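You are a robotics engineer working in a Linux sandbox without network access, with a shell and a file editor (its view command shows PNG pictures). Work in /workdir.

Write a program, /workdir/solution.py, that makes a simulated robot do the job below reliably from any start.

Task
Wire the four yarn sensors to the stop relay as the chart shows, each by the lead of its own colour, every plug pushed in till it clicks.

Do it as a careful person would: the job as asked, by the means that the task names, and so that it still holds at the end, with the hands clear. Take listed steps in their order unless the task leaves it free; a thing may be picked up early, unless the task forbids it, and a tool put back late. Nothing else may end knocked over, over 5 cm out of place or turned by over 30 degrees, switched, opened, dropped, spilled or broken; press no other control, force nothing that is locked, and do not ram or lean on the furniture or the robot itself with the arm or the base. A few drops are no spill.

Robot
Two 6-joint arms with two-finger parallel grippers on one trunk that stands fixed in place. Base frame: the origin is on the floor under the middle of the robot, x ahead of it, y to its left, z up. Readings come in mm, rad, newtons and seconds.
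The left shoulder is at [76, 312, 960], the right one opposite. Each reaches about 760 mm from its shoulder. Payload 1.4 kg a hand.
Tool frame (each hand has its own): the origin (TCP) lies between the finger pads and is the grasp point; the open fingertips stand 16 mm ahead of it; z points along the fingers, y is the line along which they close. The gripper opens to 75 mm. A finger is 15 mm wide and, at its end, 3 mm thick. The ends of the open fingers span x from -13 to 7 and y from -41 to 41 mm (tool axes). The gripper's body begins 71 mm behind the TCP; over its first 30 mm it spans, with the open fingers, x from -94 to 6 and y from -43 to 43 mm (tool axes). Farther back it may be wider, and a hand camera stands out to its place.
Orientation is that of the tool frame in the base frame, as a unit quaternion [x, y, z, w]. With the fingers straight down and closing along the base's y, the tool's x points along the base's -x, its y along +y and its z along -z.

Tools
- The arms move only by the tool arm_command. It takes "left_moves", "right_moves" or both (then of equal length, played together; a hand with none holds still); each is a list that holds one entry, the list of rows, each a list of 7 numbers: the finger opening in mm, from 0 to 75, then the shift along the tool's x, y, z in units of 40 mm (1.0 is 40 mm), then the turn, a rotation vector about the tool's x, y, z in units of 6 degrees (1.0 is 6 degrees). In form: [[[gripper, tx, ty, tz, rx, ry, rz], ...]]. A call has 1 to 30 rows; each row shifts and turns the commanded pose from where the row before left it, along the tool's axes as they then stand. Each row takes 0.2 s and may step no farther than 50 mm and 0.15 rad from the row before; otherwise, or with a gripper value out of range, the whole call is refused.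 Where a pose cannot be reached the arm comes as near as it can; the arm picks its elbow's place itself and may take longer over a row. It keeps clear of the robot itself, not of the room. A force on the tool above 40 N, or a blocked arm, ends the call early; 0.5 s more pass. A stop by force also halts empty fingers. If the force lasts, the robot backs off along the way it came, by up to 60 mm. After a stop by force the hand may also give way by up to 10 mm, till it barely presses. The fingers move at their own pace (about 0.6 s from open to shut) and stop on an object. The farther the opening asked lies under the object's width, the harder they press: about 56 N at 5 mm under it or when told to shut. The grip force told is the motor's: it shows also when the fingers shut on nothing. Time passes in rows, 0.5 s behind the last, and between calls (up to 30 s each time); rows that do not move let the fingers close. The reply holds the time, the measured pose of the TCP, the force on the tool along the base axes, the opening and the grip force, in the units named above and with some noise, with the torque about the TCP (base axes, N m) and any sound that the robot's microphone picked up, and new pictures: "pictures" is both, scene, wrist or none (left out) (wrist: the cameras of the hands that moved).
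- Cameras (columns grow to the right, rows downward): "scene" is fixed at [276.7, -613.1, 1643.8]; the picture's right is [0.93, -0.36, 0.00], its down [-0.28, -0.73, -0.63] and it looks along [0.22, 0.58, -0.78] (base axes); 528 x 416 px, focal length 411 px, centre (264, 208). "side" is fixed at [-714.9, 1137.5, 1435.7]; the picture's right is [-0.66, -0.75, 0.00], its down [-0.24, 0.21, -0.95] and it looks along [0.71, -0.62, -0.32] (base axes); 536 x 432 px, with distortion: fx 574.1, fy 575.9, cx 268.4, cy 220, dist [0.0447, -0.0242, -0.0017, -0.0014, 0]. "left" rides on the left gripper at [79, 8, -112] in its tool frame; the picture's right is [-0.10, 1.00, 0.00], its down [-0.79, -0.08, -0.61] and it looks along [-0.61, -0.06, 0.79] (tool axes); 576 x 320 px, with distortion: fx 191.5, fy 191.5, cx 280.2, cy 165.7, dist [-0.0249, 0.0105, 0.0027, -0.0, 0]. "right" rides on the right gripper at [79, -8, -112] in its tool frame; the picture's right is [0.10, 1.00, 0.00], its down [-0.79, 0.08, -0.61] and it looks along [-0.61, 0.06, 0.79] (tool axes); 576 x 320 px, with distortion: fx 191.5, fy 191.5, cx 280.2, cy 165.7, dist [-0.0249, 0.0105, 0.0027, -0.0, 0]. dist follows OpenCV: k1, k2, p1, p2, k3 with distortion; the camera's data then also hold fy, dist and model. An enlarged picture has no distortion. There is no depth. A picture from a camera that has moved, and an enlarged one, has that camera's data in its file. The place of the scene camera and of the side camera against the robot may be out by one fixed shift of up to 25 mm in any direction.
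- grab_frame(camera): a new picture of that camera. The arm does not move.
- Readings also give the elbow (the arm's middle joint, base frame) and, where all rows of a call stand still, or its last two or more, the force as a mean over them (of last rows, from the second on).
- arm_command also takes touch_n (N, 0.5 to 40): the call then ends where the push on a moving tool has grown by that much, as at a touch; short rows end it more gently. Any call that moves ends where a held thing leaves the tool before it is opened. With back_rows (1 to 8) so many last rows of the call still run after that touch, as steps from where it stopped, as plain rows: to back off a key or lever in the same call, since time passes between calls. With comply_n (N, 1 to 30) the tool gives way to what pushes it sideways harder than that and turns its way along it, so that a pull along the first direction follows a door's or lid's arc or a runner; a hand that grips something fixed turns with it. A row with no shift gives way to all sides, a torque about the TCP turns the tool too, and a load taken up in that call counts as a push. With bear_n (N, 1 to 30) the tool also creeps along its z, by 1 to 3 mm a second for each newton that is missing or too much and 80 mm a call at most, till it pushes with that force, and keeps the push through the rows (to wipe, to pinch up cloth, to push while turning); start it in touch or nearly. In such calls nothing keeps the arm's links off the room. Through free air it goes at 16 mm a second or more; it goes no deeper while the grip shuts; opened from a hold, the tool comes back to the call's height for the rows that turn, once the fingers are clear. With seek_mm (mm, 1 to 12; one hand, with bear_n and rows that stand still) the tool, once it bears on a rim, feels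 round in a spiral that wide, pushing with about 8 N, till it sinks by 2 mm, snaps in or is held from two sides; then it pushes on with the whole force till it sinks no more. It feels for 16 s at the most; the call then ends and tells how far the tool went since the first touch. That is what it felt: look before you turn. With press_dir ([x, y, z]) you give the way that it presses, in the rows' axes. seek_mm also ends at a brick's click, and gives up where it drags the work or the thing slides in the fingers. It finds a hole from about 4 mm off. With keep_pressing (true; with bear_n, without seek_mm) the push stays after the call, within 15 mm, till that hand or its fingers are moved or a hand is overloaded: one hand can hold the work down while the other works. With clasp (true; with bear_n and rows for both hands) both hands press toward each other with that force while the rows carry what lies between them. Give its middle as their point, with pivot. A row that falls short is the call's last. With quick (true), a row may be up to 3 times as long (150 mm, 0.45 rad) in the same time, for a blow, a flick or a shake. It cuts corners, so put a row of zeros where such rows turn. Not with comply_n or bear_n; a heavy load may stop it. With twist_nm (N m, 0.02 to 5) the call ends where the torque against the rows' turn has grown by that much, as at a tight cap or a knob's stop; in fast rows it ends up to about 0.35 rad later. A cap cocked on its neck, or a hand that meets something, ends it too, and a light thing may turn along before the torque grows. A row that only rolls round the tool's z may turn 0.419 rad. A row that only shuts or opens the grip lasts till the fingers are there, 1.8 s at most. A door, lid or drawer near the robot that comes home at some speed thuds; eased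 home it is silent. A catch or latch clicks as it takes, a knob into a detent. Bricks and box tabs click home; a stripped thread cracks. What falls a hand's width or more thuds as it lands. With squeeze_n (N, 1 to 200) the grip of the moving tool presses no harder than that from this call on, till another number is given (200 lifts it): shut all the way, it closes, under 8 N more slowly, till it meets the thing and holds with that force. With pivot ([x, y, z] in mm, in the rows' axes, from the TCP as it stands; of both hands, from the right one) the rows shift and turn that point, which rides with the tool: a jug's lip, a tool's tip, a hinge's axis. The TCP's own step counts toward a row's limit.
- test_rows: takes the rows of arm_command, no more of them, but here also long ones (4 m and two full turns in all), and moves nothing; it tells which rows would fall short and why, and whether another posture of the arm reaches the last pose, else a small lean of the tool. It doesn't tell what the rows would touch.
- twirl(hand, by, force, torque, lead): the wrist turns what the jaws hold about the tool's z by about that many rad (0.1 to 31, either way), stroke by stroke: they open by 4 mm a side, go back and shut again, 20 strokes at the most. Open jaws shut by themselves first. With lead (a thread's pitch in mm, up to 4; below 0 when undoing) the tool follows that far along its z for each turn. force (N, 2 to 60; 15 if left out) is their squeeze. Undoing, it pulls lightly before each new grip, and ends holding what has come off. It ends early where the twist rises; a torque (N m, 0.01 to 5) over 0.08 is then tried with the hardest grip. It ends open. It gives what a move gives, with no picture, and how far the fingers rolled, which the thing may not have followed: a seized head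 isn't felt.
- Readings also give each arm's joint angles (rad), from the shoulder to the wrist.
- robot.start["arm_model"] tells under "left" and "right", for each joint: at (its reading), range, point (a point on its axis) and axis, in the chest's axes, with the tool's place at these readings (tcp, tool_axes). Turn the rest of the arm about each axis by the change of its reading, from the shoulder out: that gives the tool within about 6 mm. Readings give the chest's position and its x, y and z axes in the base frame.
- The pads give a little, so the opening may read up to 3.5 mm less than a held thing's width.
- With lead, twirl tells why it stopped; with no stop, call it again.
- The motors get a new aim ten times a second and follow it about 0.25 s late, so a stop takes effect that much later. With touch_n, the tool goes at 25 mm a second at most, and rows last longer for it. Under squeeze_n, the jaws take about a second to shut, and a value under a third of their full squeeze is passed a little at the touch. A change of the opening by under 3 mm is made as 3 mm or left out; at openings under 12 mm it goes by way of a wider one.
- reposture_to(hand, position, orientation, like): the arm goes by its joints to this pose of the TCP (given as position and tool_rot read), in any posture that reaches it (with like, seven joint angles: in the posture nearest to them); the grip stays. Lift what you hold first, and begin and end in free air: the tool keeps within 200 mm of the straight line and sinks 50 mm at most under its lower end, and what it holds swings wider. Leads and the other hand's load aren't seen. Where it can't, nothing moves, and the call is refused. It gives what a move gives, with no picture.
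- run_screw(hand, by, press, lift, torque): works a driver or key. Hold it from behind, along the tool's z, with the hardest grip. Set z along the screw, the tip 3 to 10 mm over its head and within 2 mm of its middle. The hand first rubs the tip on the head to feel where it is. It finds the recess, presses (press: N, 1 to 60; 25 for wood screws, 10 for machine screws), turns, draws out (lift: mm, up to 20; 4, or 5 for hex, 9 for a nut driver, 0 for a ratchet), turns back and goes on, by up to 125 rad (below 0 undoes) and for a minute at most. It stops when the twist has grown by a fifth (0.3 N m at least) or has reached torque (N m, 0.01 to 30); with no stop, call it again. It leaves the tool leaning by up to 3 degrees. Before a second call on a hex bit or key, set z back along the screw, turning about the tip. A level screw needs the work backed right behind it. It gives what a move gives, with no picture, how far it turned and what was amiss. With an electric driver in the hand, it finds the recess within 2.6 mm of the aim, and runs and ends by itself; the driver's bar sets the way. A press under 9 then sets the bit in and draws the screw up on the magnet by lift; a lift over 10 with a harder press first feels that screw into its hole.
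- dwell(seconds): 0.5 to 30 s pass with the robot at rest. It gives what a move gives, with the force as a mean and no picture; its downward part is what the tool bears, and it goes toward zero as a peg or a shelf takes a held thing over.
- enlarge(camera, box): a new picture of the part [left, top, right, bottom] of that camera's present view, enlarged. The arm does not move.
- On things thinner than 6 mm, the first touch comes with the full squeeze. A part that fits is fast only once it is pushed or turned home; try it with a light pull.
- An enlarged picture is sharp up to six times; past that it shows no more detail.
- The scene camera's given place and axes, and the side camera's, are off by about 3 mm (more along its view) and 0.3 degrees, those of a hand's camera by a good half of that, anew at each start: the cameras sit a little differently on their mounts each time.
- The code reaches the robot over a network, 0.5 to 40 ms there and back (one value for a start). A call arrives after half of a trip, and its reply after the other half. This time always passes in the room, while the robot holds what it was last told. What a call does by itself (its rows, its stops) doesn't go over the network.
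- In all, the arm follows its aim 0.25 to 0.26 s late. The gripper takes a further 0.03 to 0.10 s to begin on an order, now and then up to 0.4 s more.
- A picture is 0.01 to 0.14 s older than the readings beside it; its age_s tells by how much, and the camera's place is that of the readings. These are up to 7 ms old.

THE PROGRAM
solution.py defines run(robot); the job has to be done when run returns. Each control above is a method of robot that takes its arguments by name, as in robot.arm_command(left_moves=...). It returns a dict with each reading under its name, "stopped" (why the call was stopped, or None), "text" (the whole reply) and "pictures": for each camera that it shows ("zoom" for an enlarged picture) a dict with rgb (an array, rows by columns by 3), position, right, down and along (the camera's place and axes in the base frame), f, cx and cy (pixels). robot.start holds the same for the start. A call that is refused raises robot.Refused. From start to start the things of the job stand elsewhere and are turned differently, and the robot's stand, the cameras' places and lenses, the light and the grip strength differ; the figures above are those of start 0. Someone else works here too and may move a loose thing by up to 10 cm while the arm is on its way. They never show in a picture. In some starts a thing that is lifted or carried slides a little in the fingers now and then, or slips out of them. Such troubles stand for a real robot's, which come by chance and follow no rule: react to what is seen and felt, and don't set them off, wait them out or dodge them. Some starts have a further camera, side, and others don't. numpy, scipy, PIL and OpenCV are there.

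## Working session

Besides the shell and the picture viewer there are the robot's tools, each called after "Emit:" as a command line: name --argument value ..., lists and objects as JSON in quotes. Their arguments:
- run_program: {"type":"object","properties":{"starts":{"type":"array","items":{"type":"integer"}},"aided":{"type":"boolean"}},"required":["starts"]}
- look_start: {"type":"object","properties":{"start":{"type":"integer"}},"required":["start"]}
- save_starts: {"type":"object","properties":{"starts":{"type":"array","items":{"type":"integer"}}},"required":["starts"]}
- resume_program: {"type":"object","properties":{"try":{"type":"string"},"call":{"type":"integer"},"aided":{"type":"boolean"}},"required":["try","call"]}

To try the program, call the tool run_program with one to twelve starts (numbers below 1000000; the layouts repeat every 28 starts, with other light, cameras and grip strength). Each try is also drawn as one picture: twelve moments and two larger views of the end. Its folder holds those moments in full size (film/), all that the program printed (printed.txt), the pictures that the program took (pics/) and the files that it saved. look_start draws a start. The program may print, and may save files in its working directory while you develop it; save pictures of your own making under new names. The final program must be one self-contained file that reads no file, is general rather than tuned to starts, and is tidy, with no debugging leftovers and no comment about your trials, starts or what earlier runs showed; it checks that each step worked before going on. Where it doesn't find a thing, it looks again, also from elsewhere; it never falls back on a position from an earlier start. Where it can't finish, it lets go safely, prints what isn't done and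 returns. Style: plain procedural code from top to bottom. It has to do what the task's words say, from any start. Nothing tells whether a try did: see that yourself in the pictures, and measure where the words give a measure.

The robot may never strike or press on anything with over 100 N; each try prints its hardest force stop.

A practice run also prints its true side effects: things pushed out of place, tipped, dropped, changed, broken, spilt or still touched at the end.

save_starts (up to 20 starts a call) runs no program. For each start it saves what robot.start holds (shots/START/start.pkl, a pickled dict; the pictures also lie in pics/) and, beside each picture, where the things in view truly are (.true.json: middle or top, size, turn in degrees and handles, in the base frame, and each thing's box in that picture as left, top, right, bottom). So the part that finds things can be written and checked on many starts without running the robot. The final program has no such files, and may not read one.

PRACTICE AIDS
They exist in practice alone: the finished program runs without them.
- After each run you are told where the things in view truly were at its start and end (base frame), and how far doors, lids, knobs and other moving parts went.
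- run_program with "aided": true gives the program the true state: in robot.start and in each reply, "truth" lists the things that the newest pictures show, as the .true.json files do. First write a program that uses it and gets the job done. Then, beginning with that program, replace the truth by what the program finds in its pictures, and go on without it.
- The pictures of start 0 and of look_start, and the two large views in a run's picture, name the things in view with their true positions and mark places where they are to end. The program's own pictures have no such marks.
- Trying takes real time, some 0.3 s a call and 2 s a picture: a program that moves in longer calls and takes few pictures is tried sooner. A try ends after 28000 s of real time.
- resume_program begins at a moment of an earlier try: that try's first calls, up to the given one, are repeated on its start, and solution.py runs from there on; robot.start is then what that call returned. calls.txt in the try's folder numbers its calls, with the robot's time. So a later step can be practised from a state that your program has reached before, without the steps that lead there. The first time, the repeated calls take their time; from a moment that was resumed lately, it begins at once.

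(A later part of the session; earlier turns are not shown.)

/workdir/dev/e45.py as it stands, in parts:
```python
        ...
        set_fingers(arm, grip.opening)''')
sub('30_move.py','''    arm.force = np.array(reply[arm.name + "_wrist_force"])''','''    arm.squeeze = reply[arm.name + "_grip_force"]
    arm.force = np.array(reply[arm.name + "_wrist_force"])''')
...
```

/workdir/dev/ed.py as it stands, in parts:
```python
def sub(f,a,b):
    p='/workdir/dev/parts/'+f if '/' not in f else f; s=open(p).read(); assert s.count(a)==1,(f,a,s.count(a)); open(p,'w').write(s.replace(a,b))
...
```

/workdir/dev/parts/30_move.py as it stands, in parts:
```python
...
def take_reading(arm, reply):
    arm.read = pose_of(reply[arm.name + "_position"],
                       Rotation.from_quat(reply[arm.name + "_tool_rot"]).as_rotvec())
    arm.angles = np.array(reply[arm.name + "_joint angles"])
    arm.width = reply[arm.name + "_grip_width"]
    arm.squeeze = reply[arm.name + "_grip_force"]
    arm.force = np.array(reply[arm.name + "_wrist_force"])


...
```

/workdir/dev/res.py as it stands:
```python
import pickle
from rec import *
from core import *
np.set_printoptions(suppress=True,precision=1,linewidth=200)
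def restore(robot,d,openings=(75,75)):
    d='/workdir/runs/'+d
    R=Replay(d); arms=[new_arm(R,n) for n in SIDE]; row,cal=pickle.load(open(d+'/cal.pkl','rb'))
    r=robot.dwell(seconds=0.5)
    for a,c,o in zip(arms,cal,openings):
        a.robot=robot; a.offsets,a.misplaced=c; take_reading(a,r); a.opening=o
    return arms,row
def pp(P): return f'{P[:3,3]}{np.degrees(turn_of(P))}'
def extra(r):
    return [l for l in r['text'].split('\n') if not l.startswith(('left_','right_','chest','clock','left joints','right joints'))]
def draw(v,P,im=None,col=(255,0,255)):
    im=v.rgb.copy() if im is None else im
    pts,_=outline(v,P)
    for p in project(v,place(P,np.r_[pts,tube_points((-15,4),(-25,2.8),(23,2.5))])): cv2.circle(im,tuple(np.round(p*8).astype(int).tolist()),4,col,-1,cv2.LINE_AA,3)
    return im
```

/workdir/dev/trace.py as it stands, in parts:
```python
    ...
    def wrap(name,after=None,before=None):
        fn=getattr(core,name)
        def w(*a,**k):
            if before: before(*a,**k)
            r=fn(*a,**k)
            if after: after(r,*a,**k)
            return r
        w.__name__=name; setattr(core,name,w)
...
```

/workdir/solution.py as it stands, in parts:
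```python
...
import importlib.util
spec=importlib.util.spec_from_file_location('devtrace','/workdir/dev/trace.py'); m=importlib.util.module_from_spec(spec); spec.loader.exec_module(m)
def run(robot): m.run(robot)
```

```bash
cd /workdir; sed -n 800,1160p dev/core.py
```

```text
        angles = inverse(arm, pose)
        if angles is not None and angles[3] > 1.0 and clearance(bench, [pose], 20) > 1:
            return roll
    return None


def plan_for(arm, bench, plug):
    """The best next step for a loose plug: its cost, what to do, where to take hold and how; or None."""
    socket_y, tried = open_sockets(bench, plug.colour)[0], setbacks(bench, plug)
    skews, leans = (0, 12, -12, 22, -22, 32, -32), (0, 14, -14)
    tilts = [tilt for tilt in (36, 42, 29) if seat_roll(arm, bench, socket_y, grips([tilt])[0].hold) is not None]
    options = [(0, plug_in, plug.pose, grips(tilts, skews, leans)),
               (1.2, lay_ready, plug.pose, grips((20, 10, 0, 36), skews, leans, (1, -1)))]
    for count, spot in list(enumerate(cord_of(bench, plug), 1))[2 + 3 * tried.count(drag_ready)::2]:
        ways = grips((25, 35, 44, 10, 0), (0, 30, -30, 50, -50), ends=(1, -1), cord=5 * count - BOOT_END)
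        options.append((1.8 + count / 40, drag_ready, spot, ways))
    best = None
    for cost, action, spot, ways in options:
        cost += clutter(bench, plug.colour, spot) + tried.count(action)
        grip = first_grip(arm, bench, spot, [way for way in ways if best is None or cost + way.cost < best[0]])
        if grip:
            best = (cost + grip.cost, action, spot, grip)
    return best


def close_look(arm, spot, half):
    return look_at(arm, place(spot, corners((-half - 15, -half, -10), (half + 15, half, 10))))[0]


def plug_in_hand(arm, colour, hold):
    """The tool's pose in the frame of the plug that it holds, or None if it does not hold it squarely.

    A picture tells the plug's distance only roughly, so that is kept from `hold` unless the plug has slid.
    """
    if not 9 < arm.width < 14:
        return None
    view = close_look(arm, tool_pose(arm) @ np.linalg.inv(hold), 20)
    tool = tool_pose(arm)
    guess = tool @ np.linalg.inv(hold)
    plug, agreement = fit_plug(view, colour, guess, (3, 3, 3, 1.5, 3, 1.5), tool, 0.3)
    if agreement < 0.7 or np.linalg.norm(plug[:3, 3] - guess[:3, 3]) > 3.5:
        for slide, pitch in itertools.product((0, -7, 7), np.radians([0, -18, 18])):
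            slid = guess @ pose_of((slide, 0, 0), (0, pitch, 0))
            fit = fit_plug(view, colour, slid, (4, 3, 3, 1.5, 10, 1.5), tool)
            if fit[1] > max(agreement + 0.08 + abs(slide) / 50, 0.78):
                plug, agreement = fit
    return np.linalg.inv(plug) @ tool if agreement > 0.35 else None


def take_plug(arm, bench, colour, pose, grip):
    """Come down on a plug, looking at it on the way, and lift it; gives how it was gripped, or None."""
    def room(pose):
        return min(clearance(bench, [pose @ grip.approach], grip.opening), 0)

    set_fingers(arm, grip.opening, wait=False)
    if not travel(arm, bench, within_reach(arm, pose_of((0, 0, 55)) @ pose @ grip.approach)):
        return None
    view = close_look(arm, pose, 45)
    plan = plan_view([view], pose[:2, 3] - 70, pose[:2, 3] + 70)
    near = [(np.linalg.norm(local(pose, found[:3, 3])), found) for _, found in lying_plugs(plan, colour, True, 1.0)
            if found[:3, 1] @ pose[:3, 1] > 0.9]
    distance, pose = min(near, key=lambda entry: entry[0], default=(np.inf, None))
    if distance > 25:
        return None
    for up in (18, 0):
        fitted, agreement = fit_plug(view, colour, pose, (10, 10, 4, 5, 8, 8))
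        dip = np.arcsin(-fitted[2, 0]) * (fitted[2, 0] < -0.12)
        pose = max((level_pose(fitted[:3, 3], yaw_of(fitted)) @ pose_of(turn=(0, share * dip, 0))
                    for share in (1, 0.5, 0)), key=room)
        if agreement < 0.5 or not settle(arm, pose_of((0, 0, up)) @ pose @ grip.approach):
            return None
        view = close_look(arm, pose, 20) if up else None
    miss = local(pose, place(tool_pose(arm), FINGERTIP)) - place(grip.hold, FINGERTIP)
    set_fingers(arm, 0.0)
    if not 9 < arm.width < 17:
        let_go(arm, bench)
        return None
    move(arm, pose_of((0, 0, 25)) @ tool_pose(arm), pace=10, rest=1)
    return pose_of(miss * (1, 0, 1)) @ grip.hold


def let_go(arm, bench):
    """Bring whatever is between the fingers down to the bench, open them and draw them out lengthwise."""
    height = place(tool_pose(arm), FINGERTIP)[2] - TABLE_Z
    if arm.opening == 0 and arm.width > 6 and height > 12:
        move(arm, pose_of((0, 0, 6 - height)) @ tool_pose(arm), pace=8, touch_n=15)
    set_fingers(arm, GRIP_OPENING)
    drawn_out = tool_pose(arm) @ pose_of((0, 0, -45))
    if clearance(bench, [drawn_out]) > 0:
        move(arm, drawn_out, pace=12)


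def set_down_ready(arm, bench, grip):
    """Lay the plug that is held by this grip where a hand can take it well."""
    held = np.linalg.inv(bench.row) @ tool_pose(arm) @ np.linalg.inv(grip.hold) @ pose_of((grip.cord, 0, 0))

    def drawback(spot):
        way = np.linalg.norm(spot[:2, 3] - held[:2, 3])
        return abs(way - 60) / 120 + clutter(bench, None, bench.row @ spot) / 3 + (spot[0, 3] < 0)

    spots = [pose_of((x, arm.side * y, 9 - SOCKET_HEIGHT)) for x, y in READY_SPOTS if x - grip.cord > -160]
    for share, spot in itertools.product((0, 0.25, 0.45, 0.65, 1), sorted(spots, key=drawback)):
        pose = bench.row @ spot @ level_pose((-grip.cord, 0, 0), share * yaw_of(held)) @ grip.hold
        if can_take(arm, bench, pose):
            travel(arm, bench, pose, 40 if grip.cord else 60, pace=18)
            break
    let_go(arm, bench)


def lay_ready(arm, bench, colour, pose, grip):
    """Take a plug that lies awkwardly and lay it down better."""
    if take_plug(arm, bench, colour, pose, grip) is not None:
        set_down_ready(arm, bench, grip)


def drag_ready(arm, bench, colour, spot, grip):
    """Pinch the cord of a plug that cannot be taken where it lies, and draw the plug to a better place."""
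    set_fingers(arm, grip.opening, wait=False)
    if not travel(arm, bench, within_reach(arm, pose_of((0, 0, 48)) @ spot @ grip.approach)):
        return
    view = close_look(arm, spot, 30)
    y, x = np.meshgrid(np.arange(-20, 20.1, 0.5), np.arange(-8, 9.0))
    tinted = colourfulness(sample(view.rgb, project(view, place(spot, np.dstack([x, y, 0 * x])))), colour) > 0.33
    across = ndimage.gaussian_filter1d(tinted.mean(0), 3) * (1 - abs(y[0]) / 60)
    spot = spot @ pose_of((0, y[0, across.argmax()], 0))
    if across.max() < 0.3 or not settle(arm, pose_of((0, 0, 16)) @ spot @ grip.approach):
        return
    for down in (4, 7, 10):
        move(arm, pose_of((0, 0, -down)) @ spot @ grip.approach, pace=6)
        set_fingers(arm, CORD_PINCH)
        if arm.squeeze > 2:
            set_down_ready(arm, bench, grip)
            return
        set_fingers(arm, grip.opening)


# ---------------------------------------------------------------- plugging in

def sight_hole(view, row, socket_y, plug, slack):
    """A list with the sighting of a socket's hole, if the top of its rim shows above the held plug."""
    scale, radius = 6, np.sqrt(MARK_AREA[0] / np.pi)
    y, z = np.meshgrid(*[np.arange(-(slack + 5) * scale, (slack + 5) * scale + 1) / scale] * 2)
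    pixels = project(view, place(row, np.dstack([0 * y, y + socket_y, z])))
    hidden = silhouette(project(view, place(plug, body_points())), view.rgb.shape[:2]).astype(np.float32)
    shown = ~widen(sample(hidden, pixels) > 0.5, 4)
    grey = cv2.GaussianBlur(sample(view.rgb.astype(np.float32), pixels).min(2), (0, 0), 1.0)
    rise_z, rise_y = np.gradient(np.clip(grey / max(np.percentile(grey, 97), 60), 0.2, 0.8)) * shown
    ring_y, ring_z = np.meshgrid(*[np.arange(-5 * scale, 5 * scale + 1) / scale] * 2)
    ring = np.exp(-((np.hypot(ring_y, ring_z) - radius) / 0.35) ** 2)
    score = 0
    for way in np.radians(np.arange(-75, 76, 15)):
        edges = np.hypot(rise_y, rise_z) * np.exp(-((np.arctan2(rise_y, rise_z) - way) / 0.35) ** 2)
        arc = ring * np.exp(-((np.arctan2(ring_y, ring_z) - way) / 0.2) ** 2)
        score = score + cv2.matchTemplate(np.float32(edges), np.float32(arc / arc.sum()), cv2.TM_CCORR)
    _, best, _, (column, line) = cv2.minMaxLoc(score)
    middle = pixels[line + 5 * scale, column + 5 * scale]
    return [(view, np.array([[0.0, socket_y, 0.0]]), middle[None])] if best > 0.3 else []


def row_near(arm, row, socket_y, hold, slack):
    """The row's pose as the hand's camera sees it near a socket, and whether anything showed there."""
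    middle = np.clip(socket_y, -130, 130)
    view = look_at(arm, place(row, corners((0, middle - 115, -10), (0, middle + 115, 35))))[0]
    sightings = sight_marks([view], row, 25)
    rough = fit_row(sightings, row, slack) if sightings else row
    sightings += sight_hole(view, rough, socket_y, tool_pose(arm) @ np.linalg.inv(hold), 4 if sightings else 9)
    return (fit_row(sightings, row, slack), True) if sightings else (row, False)


def bring_to_socket(arm, bench, socket_y, aim, hold):
    """Lead the pin into the mouth of its hole by eye; gives the row's pose as seen from there, or None.

    The way rises a little, so that the hole stays in view and no joint turns back through its friction.
    """
    def before_hole(gap):
        return row @ pose_of((-gap, socket_y + 0.05 * arm.side * gap, -0.3 * gap - 0.7)) @ aim \
            @ pose_of((-PIN_TIP, 0, 0)) @ hold

    row, seen, let_pass = bench.row, False, np.eye(4)
    for gap in (34, 22, 13, 7, 3, 0):
        if move(arm, before_hole(gap) @ let_pass, pace=max(gap / 3, 4))["stopped"] or arm.width < 9:
            return None
        if gap:
            row, seen = row_near(arm, row, socket_y, hold, 25 if gap > 20 else 6)
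        if gap < 20:
            # The joints stick and slip, so only a part of each small miss is made good.
            let_pass = between(np.eye(4), np.linalg.inv(before_hole(gap)) @ tool_pose(arm), 0.4)
    return row if seen else None


def push_home(arm, row, socket_y, hold):
    """Touch, then push straight and ever harder till the plug clicks, and ease off.

    Gives whether it clicked, and `hold` with the plug at the distance that the touch showed.
    """
    angles, felt = arm.angles, hold
    aim = forward(arm, angles)[0]
    for force in (3, 9, 13, 16, 19, 21, 23, 25):
        before, aim = aim, pushing_aim(arm, angles, hold, force)
        reply = shift(arm, np.linalg.inv(before) @ aim, pace=9, rest=1)
        clicked = "snap" in reply.get("heard", "")
        if reply["stopped"]:
            return clicked, felt
        if clicked:
            break
        if felt is hold:
            row, _ = row_near(arm, row, socket_y, hold, 6)
            eye = (hold @ arm.camera)[:3, 3]
            miss = local(row, place(tool_pose(arm) @ np.linalg.inv(hold), (PIN_TIP, 0, 0))) - (0, socket_y, 0)
            felt = pose_of(eye / eye[0] * np.clip(miss[0] - 0.7, -6, 6)) @ hold
            if np.linalg.norm(miss[1:]) > 2.6:
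                break
    shift(arm, np.linalg.inv(aim) @ pushing_aim(arm, angles, hold, 0), pace=12, rest=1)
    return clicked, felt


def plug_in(arm, bench, colour, pose, grip):
    """Take a plug, carry it to the next open socket of its colour and push it in till it clicks."""
    socket_y = open_sockets(bench, colour)[0]
    hold = take_plug(arm, bench, colour, pose, grip)
    if hold is None:
        return
    # Before a sensor the plug would not show against its own colour, so it is looked at between two of them.
    viewing_y, arch = (socket_y, 100) if socket_y in CHANNEL_Y.values() else (np.sign(socket_y) * 191, 0)
    hold = plug_in_hand(arm, colour, hold)
    roll = seat_roll(arm, bench, socket_y, hold)
    for up in (0, 0, 1, -1, 0):
        if roll is None or not travel(arm, bench, bench.row @ pose_of((-85, viewing_y, 15), (roll, 0, 0)) @ hold,
                                      75, pace=18, arch=arch):
            break
        hold = plug_in_hand(arm, colour, hold)
        roll = seat_roll(arm, bench, socket_y, hold)
        if roll is None:
            break
        row = bring_to_socket(arm, bench, socket_y, pose_of((0, 0, up), (roll, 0, 0)), hold)
        clicked, hold = (False, hold) if row is None else push_home(arm, row, socket_y, hold)
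        if clicked:
            set_fingers(arm, 22.0)
            move(arm, tool_pose(arm) @ pose_of((0, 0, -45)), pace=12)
            bench.seated.add(socket_y)
            return
        shift(arm, np.linalg.inv(hold) @ pose_of((-30, 0, 0)) @ hold, pace=10)
    if arm.width > 6:
        set_down_ready(arm, bench, grip)
    else:
        let_go(arm, bench)


# ---------------------------------------------------------------- the job

def overviews(robot, arms):
    """Views of the whole bench: from the fixed cameras, then from each hand."""
    for name, picture in robot.start["pictures"].items():
        if name not in SIDE:
            picture = robot.enlarge(camera=name, box=[0, 0, *picture["rgb"].shape[1::-1]])["pictures"]["zoom"]
            yield view_of(picture, given_pose(picture))
    for arm in arms:
        move(arm, hand_pose((400, arm.side * 120, 1020), 0, 15), rest=2)
        view = enlarged(arm, [0, 0, *arm.lens["rgb"].shape[1::-1]])
        move(arm, arm.home)
        yield view


def find_row(robot, arms):
    """The true pose of the row of sensors and relay, or None."""
    for view in overviews(robot, arms):
        row, score = rough_row(view)
        row = calibrate(arms, row) if score > 0.3 else None
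        if row is not None:
            return row
    return None


def find_chart(arms, row):
    """The chart's pose and the wiring that it shows, or None for both."""
    nearer_first = sorted(arms, key=lambda arm: -arm.side * row[1, 3])
    for (aside, up, tilt), arm in itertools.product(((0, 280, 48), (120, 300, 45), (40, 220, 60)), nearer_first):
        move(arm, row @ hand_pose((-50, arm.side * aside, up), 0, tilt), rest=2)
        view = look_at(arm, place(row, corners((170, -300, -40), (330, 300, 225))))[0]
        move(arm, arm.home)
        chart = chart_pose(view, row)
        wiring = read_chart(view, chart)
        if wiring:
            return chart, wiring
    return None, None


def easiest_step(arm, bench, plugs):
    """The plug to deal with next and the plan for it, or None."""
    steps = []
    for plug in plugs:
        plan = plan_for(arm, bench, plug) if len(setbacks(bench, plug)) < 7 else None
        if plan:
            # A lead that is begun is finished first; else the inner lead goes first, and its inner plug.
            lead = [other for other in plugs if other.colour == plug.colour]
            outward = np.mean([abs(local(bench.row, other.pose[:3, 3])[1]) for other in lead + [plug]])
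            steps.append((plan[0] + outward / 100 + 3.5 * len(open_sockets(bench, plug.colour)), plug, plan))
    return min(steps, key=lambda step: step[0])[1:] if steps else None


def next_step(arm, bench, colours):
    """Look from station after station for loose plugs of these colours and deal with one; False if none can be."""
    bench.plans, seen = [], []
    for station in STATIONS:
        seen += survey(arm, bench, station, colours)
        plugs = likeliest(bench, seen)
        if len(bench.plans) < 2 and len(plugs) < sum(len(open_sockets(bench, colour)) for colour in colours):
            continue
        step = easiest_step(arm, bench, plugs)
        if step:
            plug, (_, action, spot, grip) = step
            bench.tried.append((plug.colour, plug.pose[:3, 3], action))
            action(arm, bench, plug.colour, spot, grip)
            return True
    return False


def empty_sockets(arm, bench):
    """The sockets in this arm's half of the row whose holes show, as they do where no plug is in."""
    travel(arm, bench, bench.row @ hand_pose((-80, arm.side * 130, 110), 0, 35), opening=75.0)
    sockets = [y for y in MARKS[:8, 1] if y * arm.side > 0]
    views = look_at(arm, place(bench.row, corners((0, 0, -25), (0, arm.side * 255, 25))), 2.4)
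    spots = np.concatenate([dark_spots(view, bench.row) for view in views])
    holes = spots[(spots[:, 3] > 0.93) & (abs(np.log(spots[:, 2] / MARK_AREA[0])) < 0.4), :2]
    return {y for y in sockets if any(np.linalg.norm(holes - (y, 0), axis=1) < 10)}


def run(robot):
    arms = [new_arm(robot, name) for name in SIDE]
    for arm in arms:
        move(arm, arm.home, pace=40)
    row = find_row(robot, arms)
    if row is None:
        print("Not done: the sensors and the relay were not found, so nothing is wired.")
        return
    chart, wiring = find_chart(arms, row)
    if wiring is None:
        print("Not done: the chart could not be read, so nothing is wired.")
        return
    bench = SimpleNamespace(row=row, chart=chart, wiring=wiring, seated=set(), tried=[], plans=[])

    # Each arm first wires the sensors on its own side; in later rounds it also helps with the others.
    for helping in (False, True, True):
        for arm in arms:
            for _ in range(16):
                colours = [colour for colour in COLOURS
                           if open_sockets(bench, colour) and (helping or SENSOR_Y[colour] * arm.side > 0)]
                if not colours or not next_step(arm, bench, colours):
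                    break
            park(arm, bench)
        for arm in arms:
            bench.seated -= empty_sockets(arm, bench)
            park(arm, bench)
        unwired = [colour for colour in COLOURS if open_sockets(bench, colour)]
        if not unwired:
            print("Wired, all plugs clicked:", ", ".join(f"{colour} to {wiring[colour]}" for colour in COLOURS))
            return
    print("Not done:", ", ".join(f"the {colour} sensor to channel {wiring[colour]}" for colour in unwired))
```

```bash
cd /workdir; cat dev/trace.py | head -150; cat dev/build.sh; cat dev/ed.py
```

```text
"""dev wrapper: runs core with logging"""
import core,time,traceback,pickle
from res import *
inv=np.linalg.inv; TRUTH=0
def run(robot):
    robot=Rec(robot); f=open('trace.txt','w'); t00=time.time(); stats=[]
    def log(*a): print(robot.n,*a,file=f,flush=True)
    def pl(P): return f'({P[0,3]:.0f},{P[1,3]:.0f},{P[2,3]:.0f}|{np.degrees(yaw_of(P)):.0f})'
    def tilt(h): return round(np.degrees(np.arctan2(h[0,2],-h[2,2])))
    def wrap(name,after=None,before=None):
        fn=getattr(core,name)
        def w(*a,**k):
            if before: before(*a,**k)
            r=fn(*a,**k)
            if after: after(r,*a,**k)
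            return r
        w.__name__=name; setattr(core,name,w)
    S={}
    wrap('find_row',lambda r,robot,arms:(log('row',r is not None and pl(r),[(np.degrees(a.offsets),a.misplaced) for a in arms]),pickle.dump((r,[(a.offsets,a.misplaced) for a in arms]),open('cal.pkl','wb'))))
    wrap('find_chart',lambda r,*a:log('chart',r[1] and pl(r[0]),r[1]))
    def sv(r,arm,bench,st,col):
        log(' survey',arm.name,core.STATIONS.index(st),[f'{p.colour[0]}{pl(p.pose)}{p.score:.2f}' for p in r])
    wrap('survey',sv)
    def pv(r,views,*a):
        if r.rgb.shape[1]>200: cv2.imwrite(f'plan{robot.n:04d}.jpg',r.rgb[...,::-1].astype(np.uint8))
    wrap('plan_view',pv)
    wrap('plan_for',lambda r,arm,b,p:log('  plan',p.colour,pl(p.pose),r and (round(r[0],2),r[1].__name__)))
    def act(n):
        def b(arm,bench,c,P,g):
            log(n.upper(),arm.name[0],c,pl(P),'tilt',tilt(g.hold),'lean,skew',np.degrees(turn_of(g.approach@inv(g.hold)))[::2].round(),getattr(g,'cord',''),core.open_sockets(bench,c)[0])
            stats.append(' '+c[0]+{'plug_in':'','lay_ready':'L','drag_ready':'D'}.get(n,'?'))
        wrap(n,None,b)
    for n in ('plug_in','lay_ready','drag_ready'): act(n)
    def fp(r,v,c,g,sp,tool=None,depth=0):
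        log('   fit',pl(r[0]),pp(inv(g)@r[0]),round(r[1],2)); cv2.imwrite(f'fit{robot.n:04d}.jpg',draw(v,r[0])[...,::-1])
    wrap('fit_plug',fp)
    wrap('plug_in_hand',lambda r,arm,c,h:log('  hand',arm.width,r is not None and (place(r,FINGERTIP),tilt(r))))
    wrap('take_plug',lambda r,arm,*a:r is None and (log('  take FAILED',arm.width),stats.append('t')))
    def ba(r,arm,bench,sy,aim,hold):
        log('  approach',round(np.degrees(turn_of(aim)[0])),aim[2,3],' '.join(S['line']),'ok' if r is not None else 'MISS')
        stats.append('m'*(r is None))
    wrap('bring_to_socket',ba,lambda *a:S.update(line=[]))
    wrap('sight_marks',lambda r,*a:S.update(marks=sum(len(s[1]) for s in r)))
    wrap('sight_hole',lambda r,*a:S.update(hole='h'*len(r)))
    wrap('row_near',lambda r,arm,row,sy,hold,sl:S['line'].append('%d%s(%.1f,%.1f,%.1f)'%(S['marks'],S['hole'],*(local(r[0],place(tool_pose(arm)@inv(hold),(25,0,0)))-(0,sy,0)))))
    def cp(r,arm,an,h,F):
        g=local(forward(arm,an)[0]@inv(h),(forward(arm,arm.angles)[0]@inv(h))[:3,3])[0]
        S['push'].append('%.1f[%.0f,%.0f,%.0f] %d:'%(g,*arm.force,F)); S['F']=max(S['F'],F)
    wrap('pushing_aim',cp)
    def ph(r,arm,row,sy,hold):
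        if r[0] and TRUTH: core.row_near(arm,row,sy,hold,6)
        log('  push',''.join(S['push']),arm.force.round()); log('  touch',*S['line'],r[0],S['F']); stats.append(f"{'+' if r[0] else '-'}{S['F']}")
    wrap('push_home',ph,lambda *a:S.update(push=[],F=0,line=[]))
    def sh(r,arm,*a,**k):
        e=[x for x in extra(r) if 'stops so far' not in x]
        if e: log('    !',e,pl(tool_pose(arm)),arm.force,arm.width)
        if r['stopped']: stats.append('!')
    wrap('shift',sh)
    wrap('set_down_ready',lambda r,arm,*a:log('  set down',pl(tool_pose(arm))))
    wrap('set_fingers',lambda r,arm,o,**k:0<o<5 and log('  pinch',arm.width,robot.last[arm.name+'_grip_force']))
    wrap('empty_sockets',lambda r,*a:log('empty',r))
    P=float(open('/workdir/dev/drop.txt').read()); rng=np.random.default_rng(int(abs(robot.start['left_position'][0])*10)); mv=core.move
    def dropping(arm,pose,**k):
        if k.get('pace')==18 and arm.opening==0 and arm.width>9 and S.get('drops',0)<4 and rng.random()<P:
            S['drops']=S.get('drops',0)+1
            r=dict(mv(arm,between(tool_pose(arm),pose,rng.random()),**k)); core.set_fingers(arm,20.); core.set_fingers(arm,0.)
            log('  TEST DROP',pl(tool_pose(arm)),arm.width); stats.append('v'); r['stopped']='left the tool'; return r
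        return mv(arm,pose,**k)
    core.move=dropping
    def resumed():
        import re
        run,name,col,seated=open('/workdir/dev/resume.txt').read().split(); arms,row=restore(robot,run); arm=arms[name=='right']
        c=[float(x) for x in re.findall(r'-?\d+',re.search(r'chart (\(.*?\))',open(f'/workdir/runs/{run}/trace.txt').read()).group(1))]
        b=SimpleNamespace(row=row,chart=level_pose(c[:3],np.radians(c[3]))@pose_of(turn=(0,CHART_LEAN,0)),wiring=dict(red=2,yellow=4,green=1,blue=3),seated=set(eval(seated)),tried=[],plans=[])
        for c in col.split(','): core.next_step(arm,b,[c])
        core.travel(arm,b,row@hand_pose((-90,arm.side*110,200),0,12),opening=75.); core.look_at(arm,place(row,corners((-190,-90*arm.side,-40),(30,300*arm.side,0))))
    try: resumed() if robot.start['clock']>1 else core.run(robot)
    except Exception: log(traceback.format_exc()); raise
    finally: print(''.join(stats),f'{time.time()-t00:.0f}s')
#!/bin/bash
# concatenates the parts into dev/core.py
cd /workdir; cat dev/parts/*.py > dev/core.py
def sub(f,a,b):
    p='/workdir/dev/parts/'+f if '/' not in f else f; s=open(p).read(); assert s.count(a)==1,(f,a,s.count(a)); open(p,'w').write(s.replace(a,b))
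def between(f,a,b,new):
    p='/workdir/dev/parts/'+f; s=open(p).read(); i=s.index(a); j=s.index(b,i) if b else len(s); open(p,'w').write(s[:i]+new+s[j:])
```

```bash
cd /workdir/dev; cat > e46.py <<'E'
from ed import *
sub('30_move.py','''    arm.force = np.array(reply[arm.name + "_wrist_force"])\n''','')
sub('/workdir/dev/trace.py','''    S={}\n''','''    S={}\n    wrap('take_reading',lambda r,arm,reply:setattr(arm,'force',np.array(reply[arm.name+'_wrist_force'])))\n''')
E
python3 e46.py && bash build.sh && grep -n "\.force" core.py; cp -r parts parts_027; cp core.py ../solution.py; cd ..; python3 -c "import solution; print('ok')"; nproc
```

```text
ok
2
```

Emit:
run_program --starts '[56,63,67]'

```text
start 56: the program ran to its end; ended at 549 s after 446 calls; force stops 0; side effects: none; picture: runs/027_start56/film.png
truly, at the start (base frame, mm): red lead middle [652.0, 377.0, 742.0]; red plug middle [750.0, 473.0, 746.0], turned -56.0 degrees; red plug middle [776.0, 435.0, 746.0], turned -56.0 degrees; yellow lead middle [406.0, 359.0, 742.0]; yellow plug middle [534.0, 409.0, 746.0], turned -79.0 degrees; yellow plug middle [543.0, 364.0, 746.0], turned -79.0 degrees; green lead middle [467.0, -349.0, 742.0]; green plug middle [567.0, -255.0, 746.0], turned -56.0 degrees; green plug middle [592.0, -294.0, 746.0], turned -56.0 degrees; blue lead middle [620.0, -269.0, 744.0]; blue plug middle [750.0, -232.0, 746.0], turned -84.0 degrees; blue plug middle [755.0, -278.0, 746.0], turned -84.0 degrees
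truly, at the end (base frame, mm): red lead middle [451.0, 199.0, 770.0]; red plug middle [474.0, 278.0, 780.0], turned -90.0 degrees; red plug middle [475.0, 73.0, 780.0], turned -90.0 degrees; yellow lead middle [369.0, 96.0, 756.0]; yellow plug middle [474.0, -17.0, 779.0], turned -91.0 degrees; yellow plug middle [474.0, 204.0, 779.0], turned -89.0 degrees; green lead middle [370.0, -13.0, 759.0]; green plug middle [475.0, -104.0, 780.0], turned -90.0 degrees; green plug middle [474.0, 117.0, 780.0], turned -88.0 degrees; blue lead middle [378.0, -81.0, 757.0]; blue plug middle [474.0, -178.0, 779.0], turned -90.0 degrees; blue plug middle [475.0, 27.0, 780.0], turned -90.0 degrees
Wired, all plugs clicked: red to 2, yellow to 4, green to 1, blue to 3

start 63: the program ran to its end; ended at 445 s after 368 calls; force stops 0; side effects: none; picture: runs/027_start63/film.png
truly, at the start (base frame, mm): red lead middle [499.0, 569.0, 742.0]; red plug middle [636.0, 570.0, 746.0], turned -99.0 degrees; red plug middle [629.0, 525.0, 746.0], turned -99.0 degrees; yellow lead middle [456.0, 381.0, 742.0]; yellow plug middle [570.0, 451.0, 746.0], turned -61.0 degrees; yellow plug middle [592.0, 411.0, 746.0], turned -61.0 degrees; green lead middle [456.0, -234.0, 742.0]; green plug middle [579.0, -174.0, 746.0], turned -74.0 degrees; green plug middle [592.0, -218.0, 746.0], turned -74.0 degrees; blue lead middle [425.0, -322.0, 742.0]; blue plug middle [555.0, -280.0, 746.0], turned -82.0 degrees; blue plug middle [561.0, -325.0, 746.0], turned -82.0 degrees
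truly, at the end (base frame, mm): red lead middle [368.0, 229.0, 756.0]; red plug middle [474.0, 123.0, 779.0], turned -91.0 degrees; red plug middle [474.0, 328.0, 780.0], turned -89.0 degrees; yellow lead middle [384.0, 149.0, 754.0]; yellow plug middle [474.0, 33.0, 779.0], turned -90.0 degrees; yellow plug middle [475.0, 254.0, 780.0], turned -90.0 degrees; green lead middle [373.0, 55.0, 756.0]; green plug middle [474.0, -54.0, 779.0], turned -90.0 degrees; green plug middle [475.0, 167.0, 780.0], turned -88.0 degrees; blue lead middle [367.0, -27.0, 757.0]; blue plug middle [474.0, -128.0, 779.0], turned -90.0 degrees; blue plug middle [474.0, 77.0, 780.0], turned -88.0 degrees
Wired, all plugs clicked: red to 2, yellow to 4, green to 1, blue to 3

start 67: the program ran to its end; ended at 474 s after 385 calls; force stops 0; side effects: none; picture: runs/027_start67/film.png
truly, at the start (base frame, mm): red lead middle [618.0, 439.0, 742.0]; red plug middle [752.0, 467.0, 746.0], turned -88.0 degrees; red plug middle [754.0, 421.0, 746.0], turned -88.0 degrees; yellow lead middle [439.0, 351.0, 742.0]; yellow plug middle [572.0, 384.0, 746.0], turned -86.0 degrees; yellow plug middle [575.0, 338.0, 746.0], turned -86.0 degrees; green lead middle [481.0, -243.0, 742.0]; green plug middle [617.0, -247.0, 746.0], turned -101.0 degrees; green plug middle [608.0, -292.0, 746.0], turned -101.0 degrees; blue lead middle [402.0, -333.0, 742.0]; blue plug middle [539.0, -345.0, 746.0], turned -105.0 degrees; blue plug middle [527.0, -389.0, 746.0], turned -105.0 degrees
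truly, at the end (base frame, mm): red lead middle [368.0, 180.0, 753.0]; red plug middle [474.0, 73.0, 779.0], turned -90.0 degrees; red plug middle [474.0, 278.0, 780.0], turned -89.0 degrees; yellow lead middle [416.0, 124.0, 765.0]; yellow plug middle [474.0, 204.0, 779.0], turned -90.0 degrees; yellow plug middle [474.0, -17.0, 779.0], turned -91.0 degrees; green lead middle [395.0, -3.0, 755.0]; green plug middle [474.0, -104.0, 780.0], turned -90.0 degrees; green plug middle [474.0, 118.0, 780.0], turned -91.0 degrees; blue lead middle [367.0, -76.0, 756.0]; blue plug middle [473.0, -178.0, 779.0], turned -90.0 degrees; blue plug middle [474.0, 28.0, 779.0], turned -90.0 degrees
Wired, all plugs clicked: red to 2, yellow to 4, green to 1, blue to 3
```

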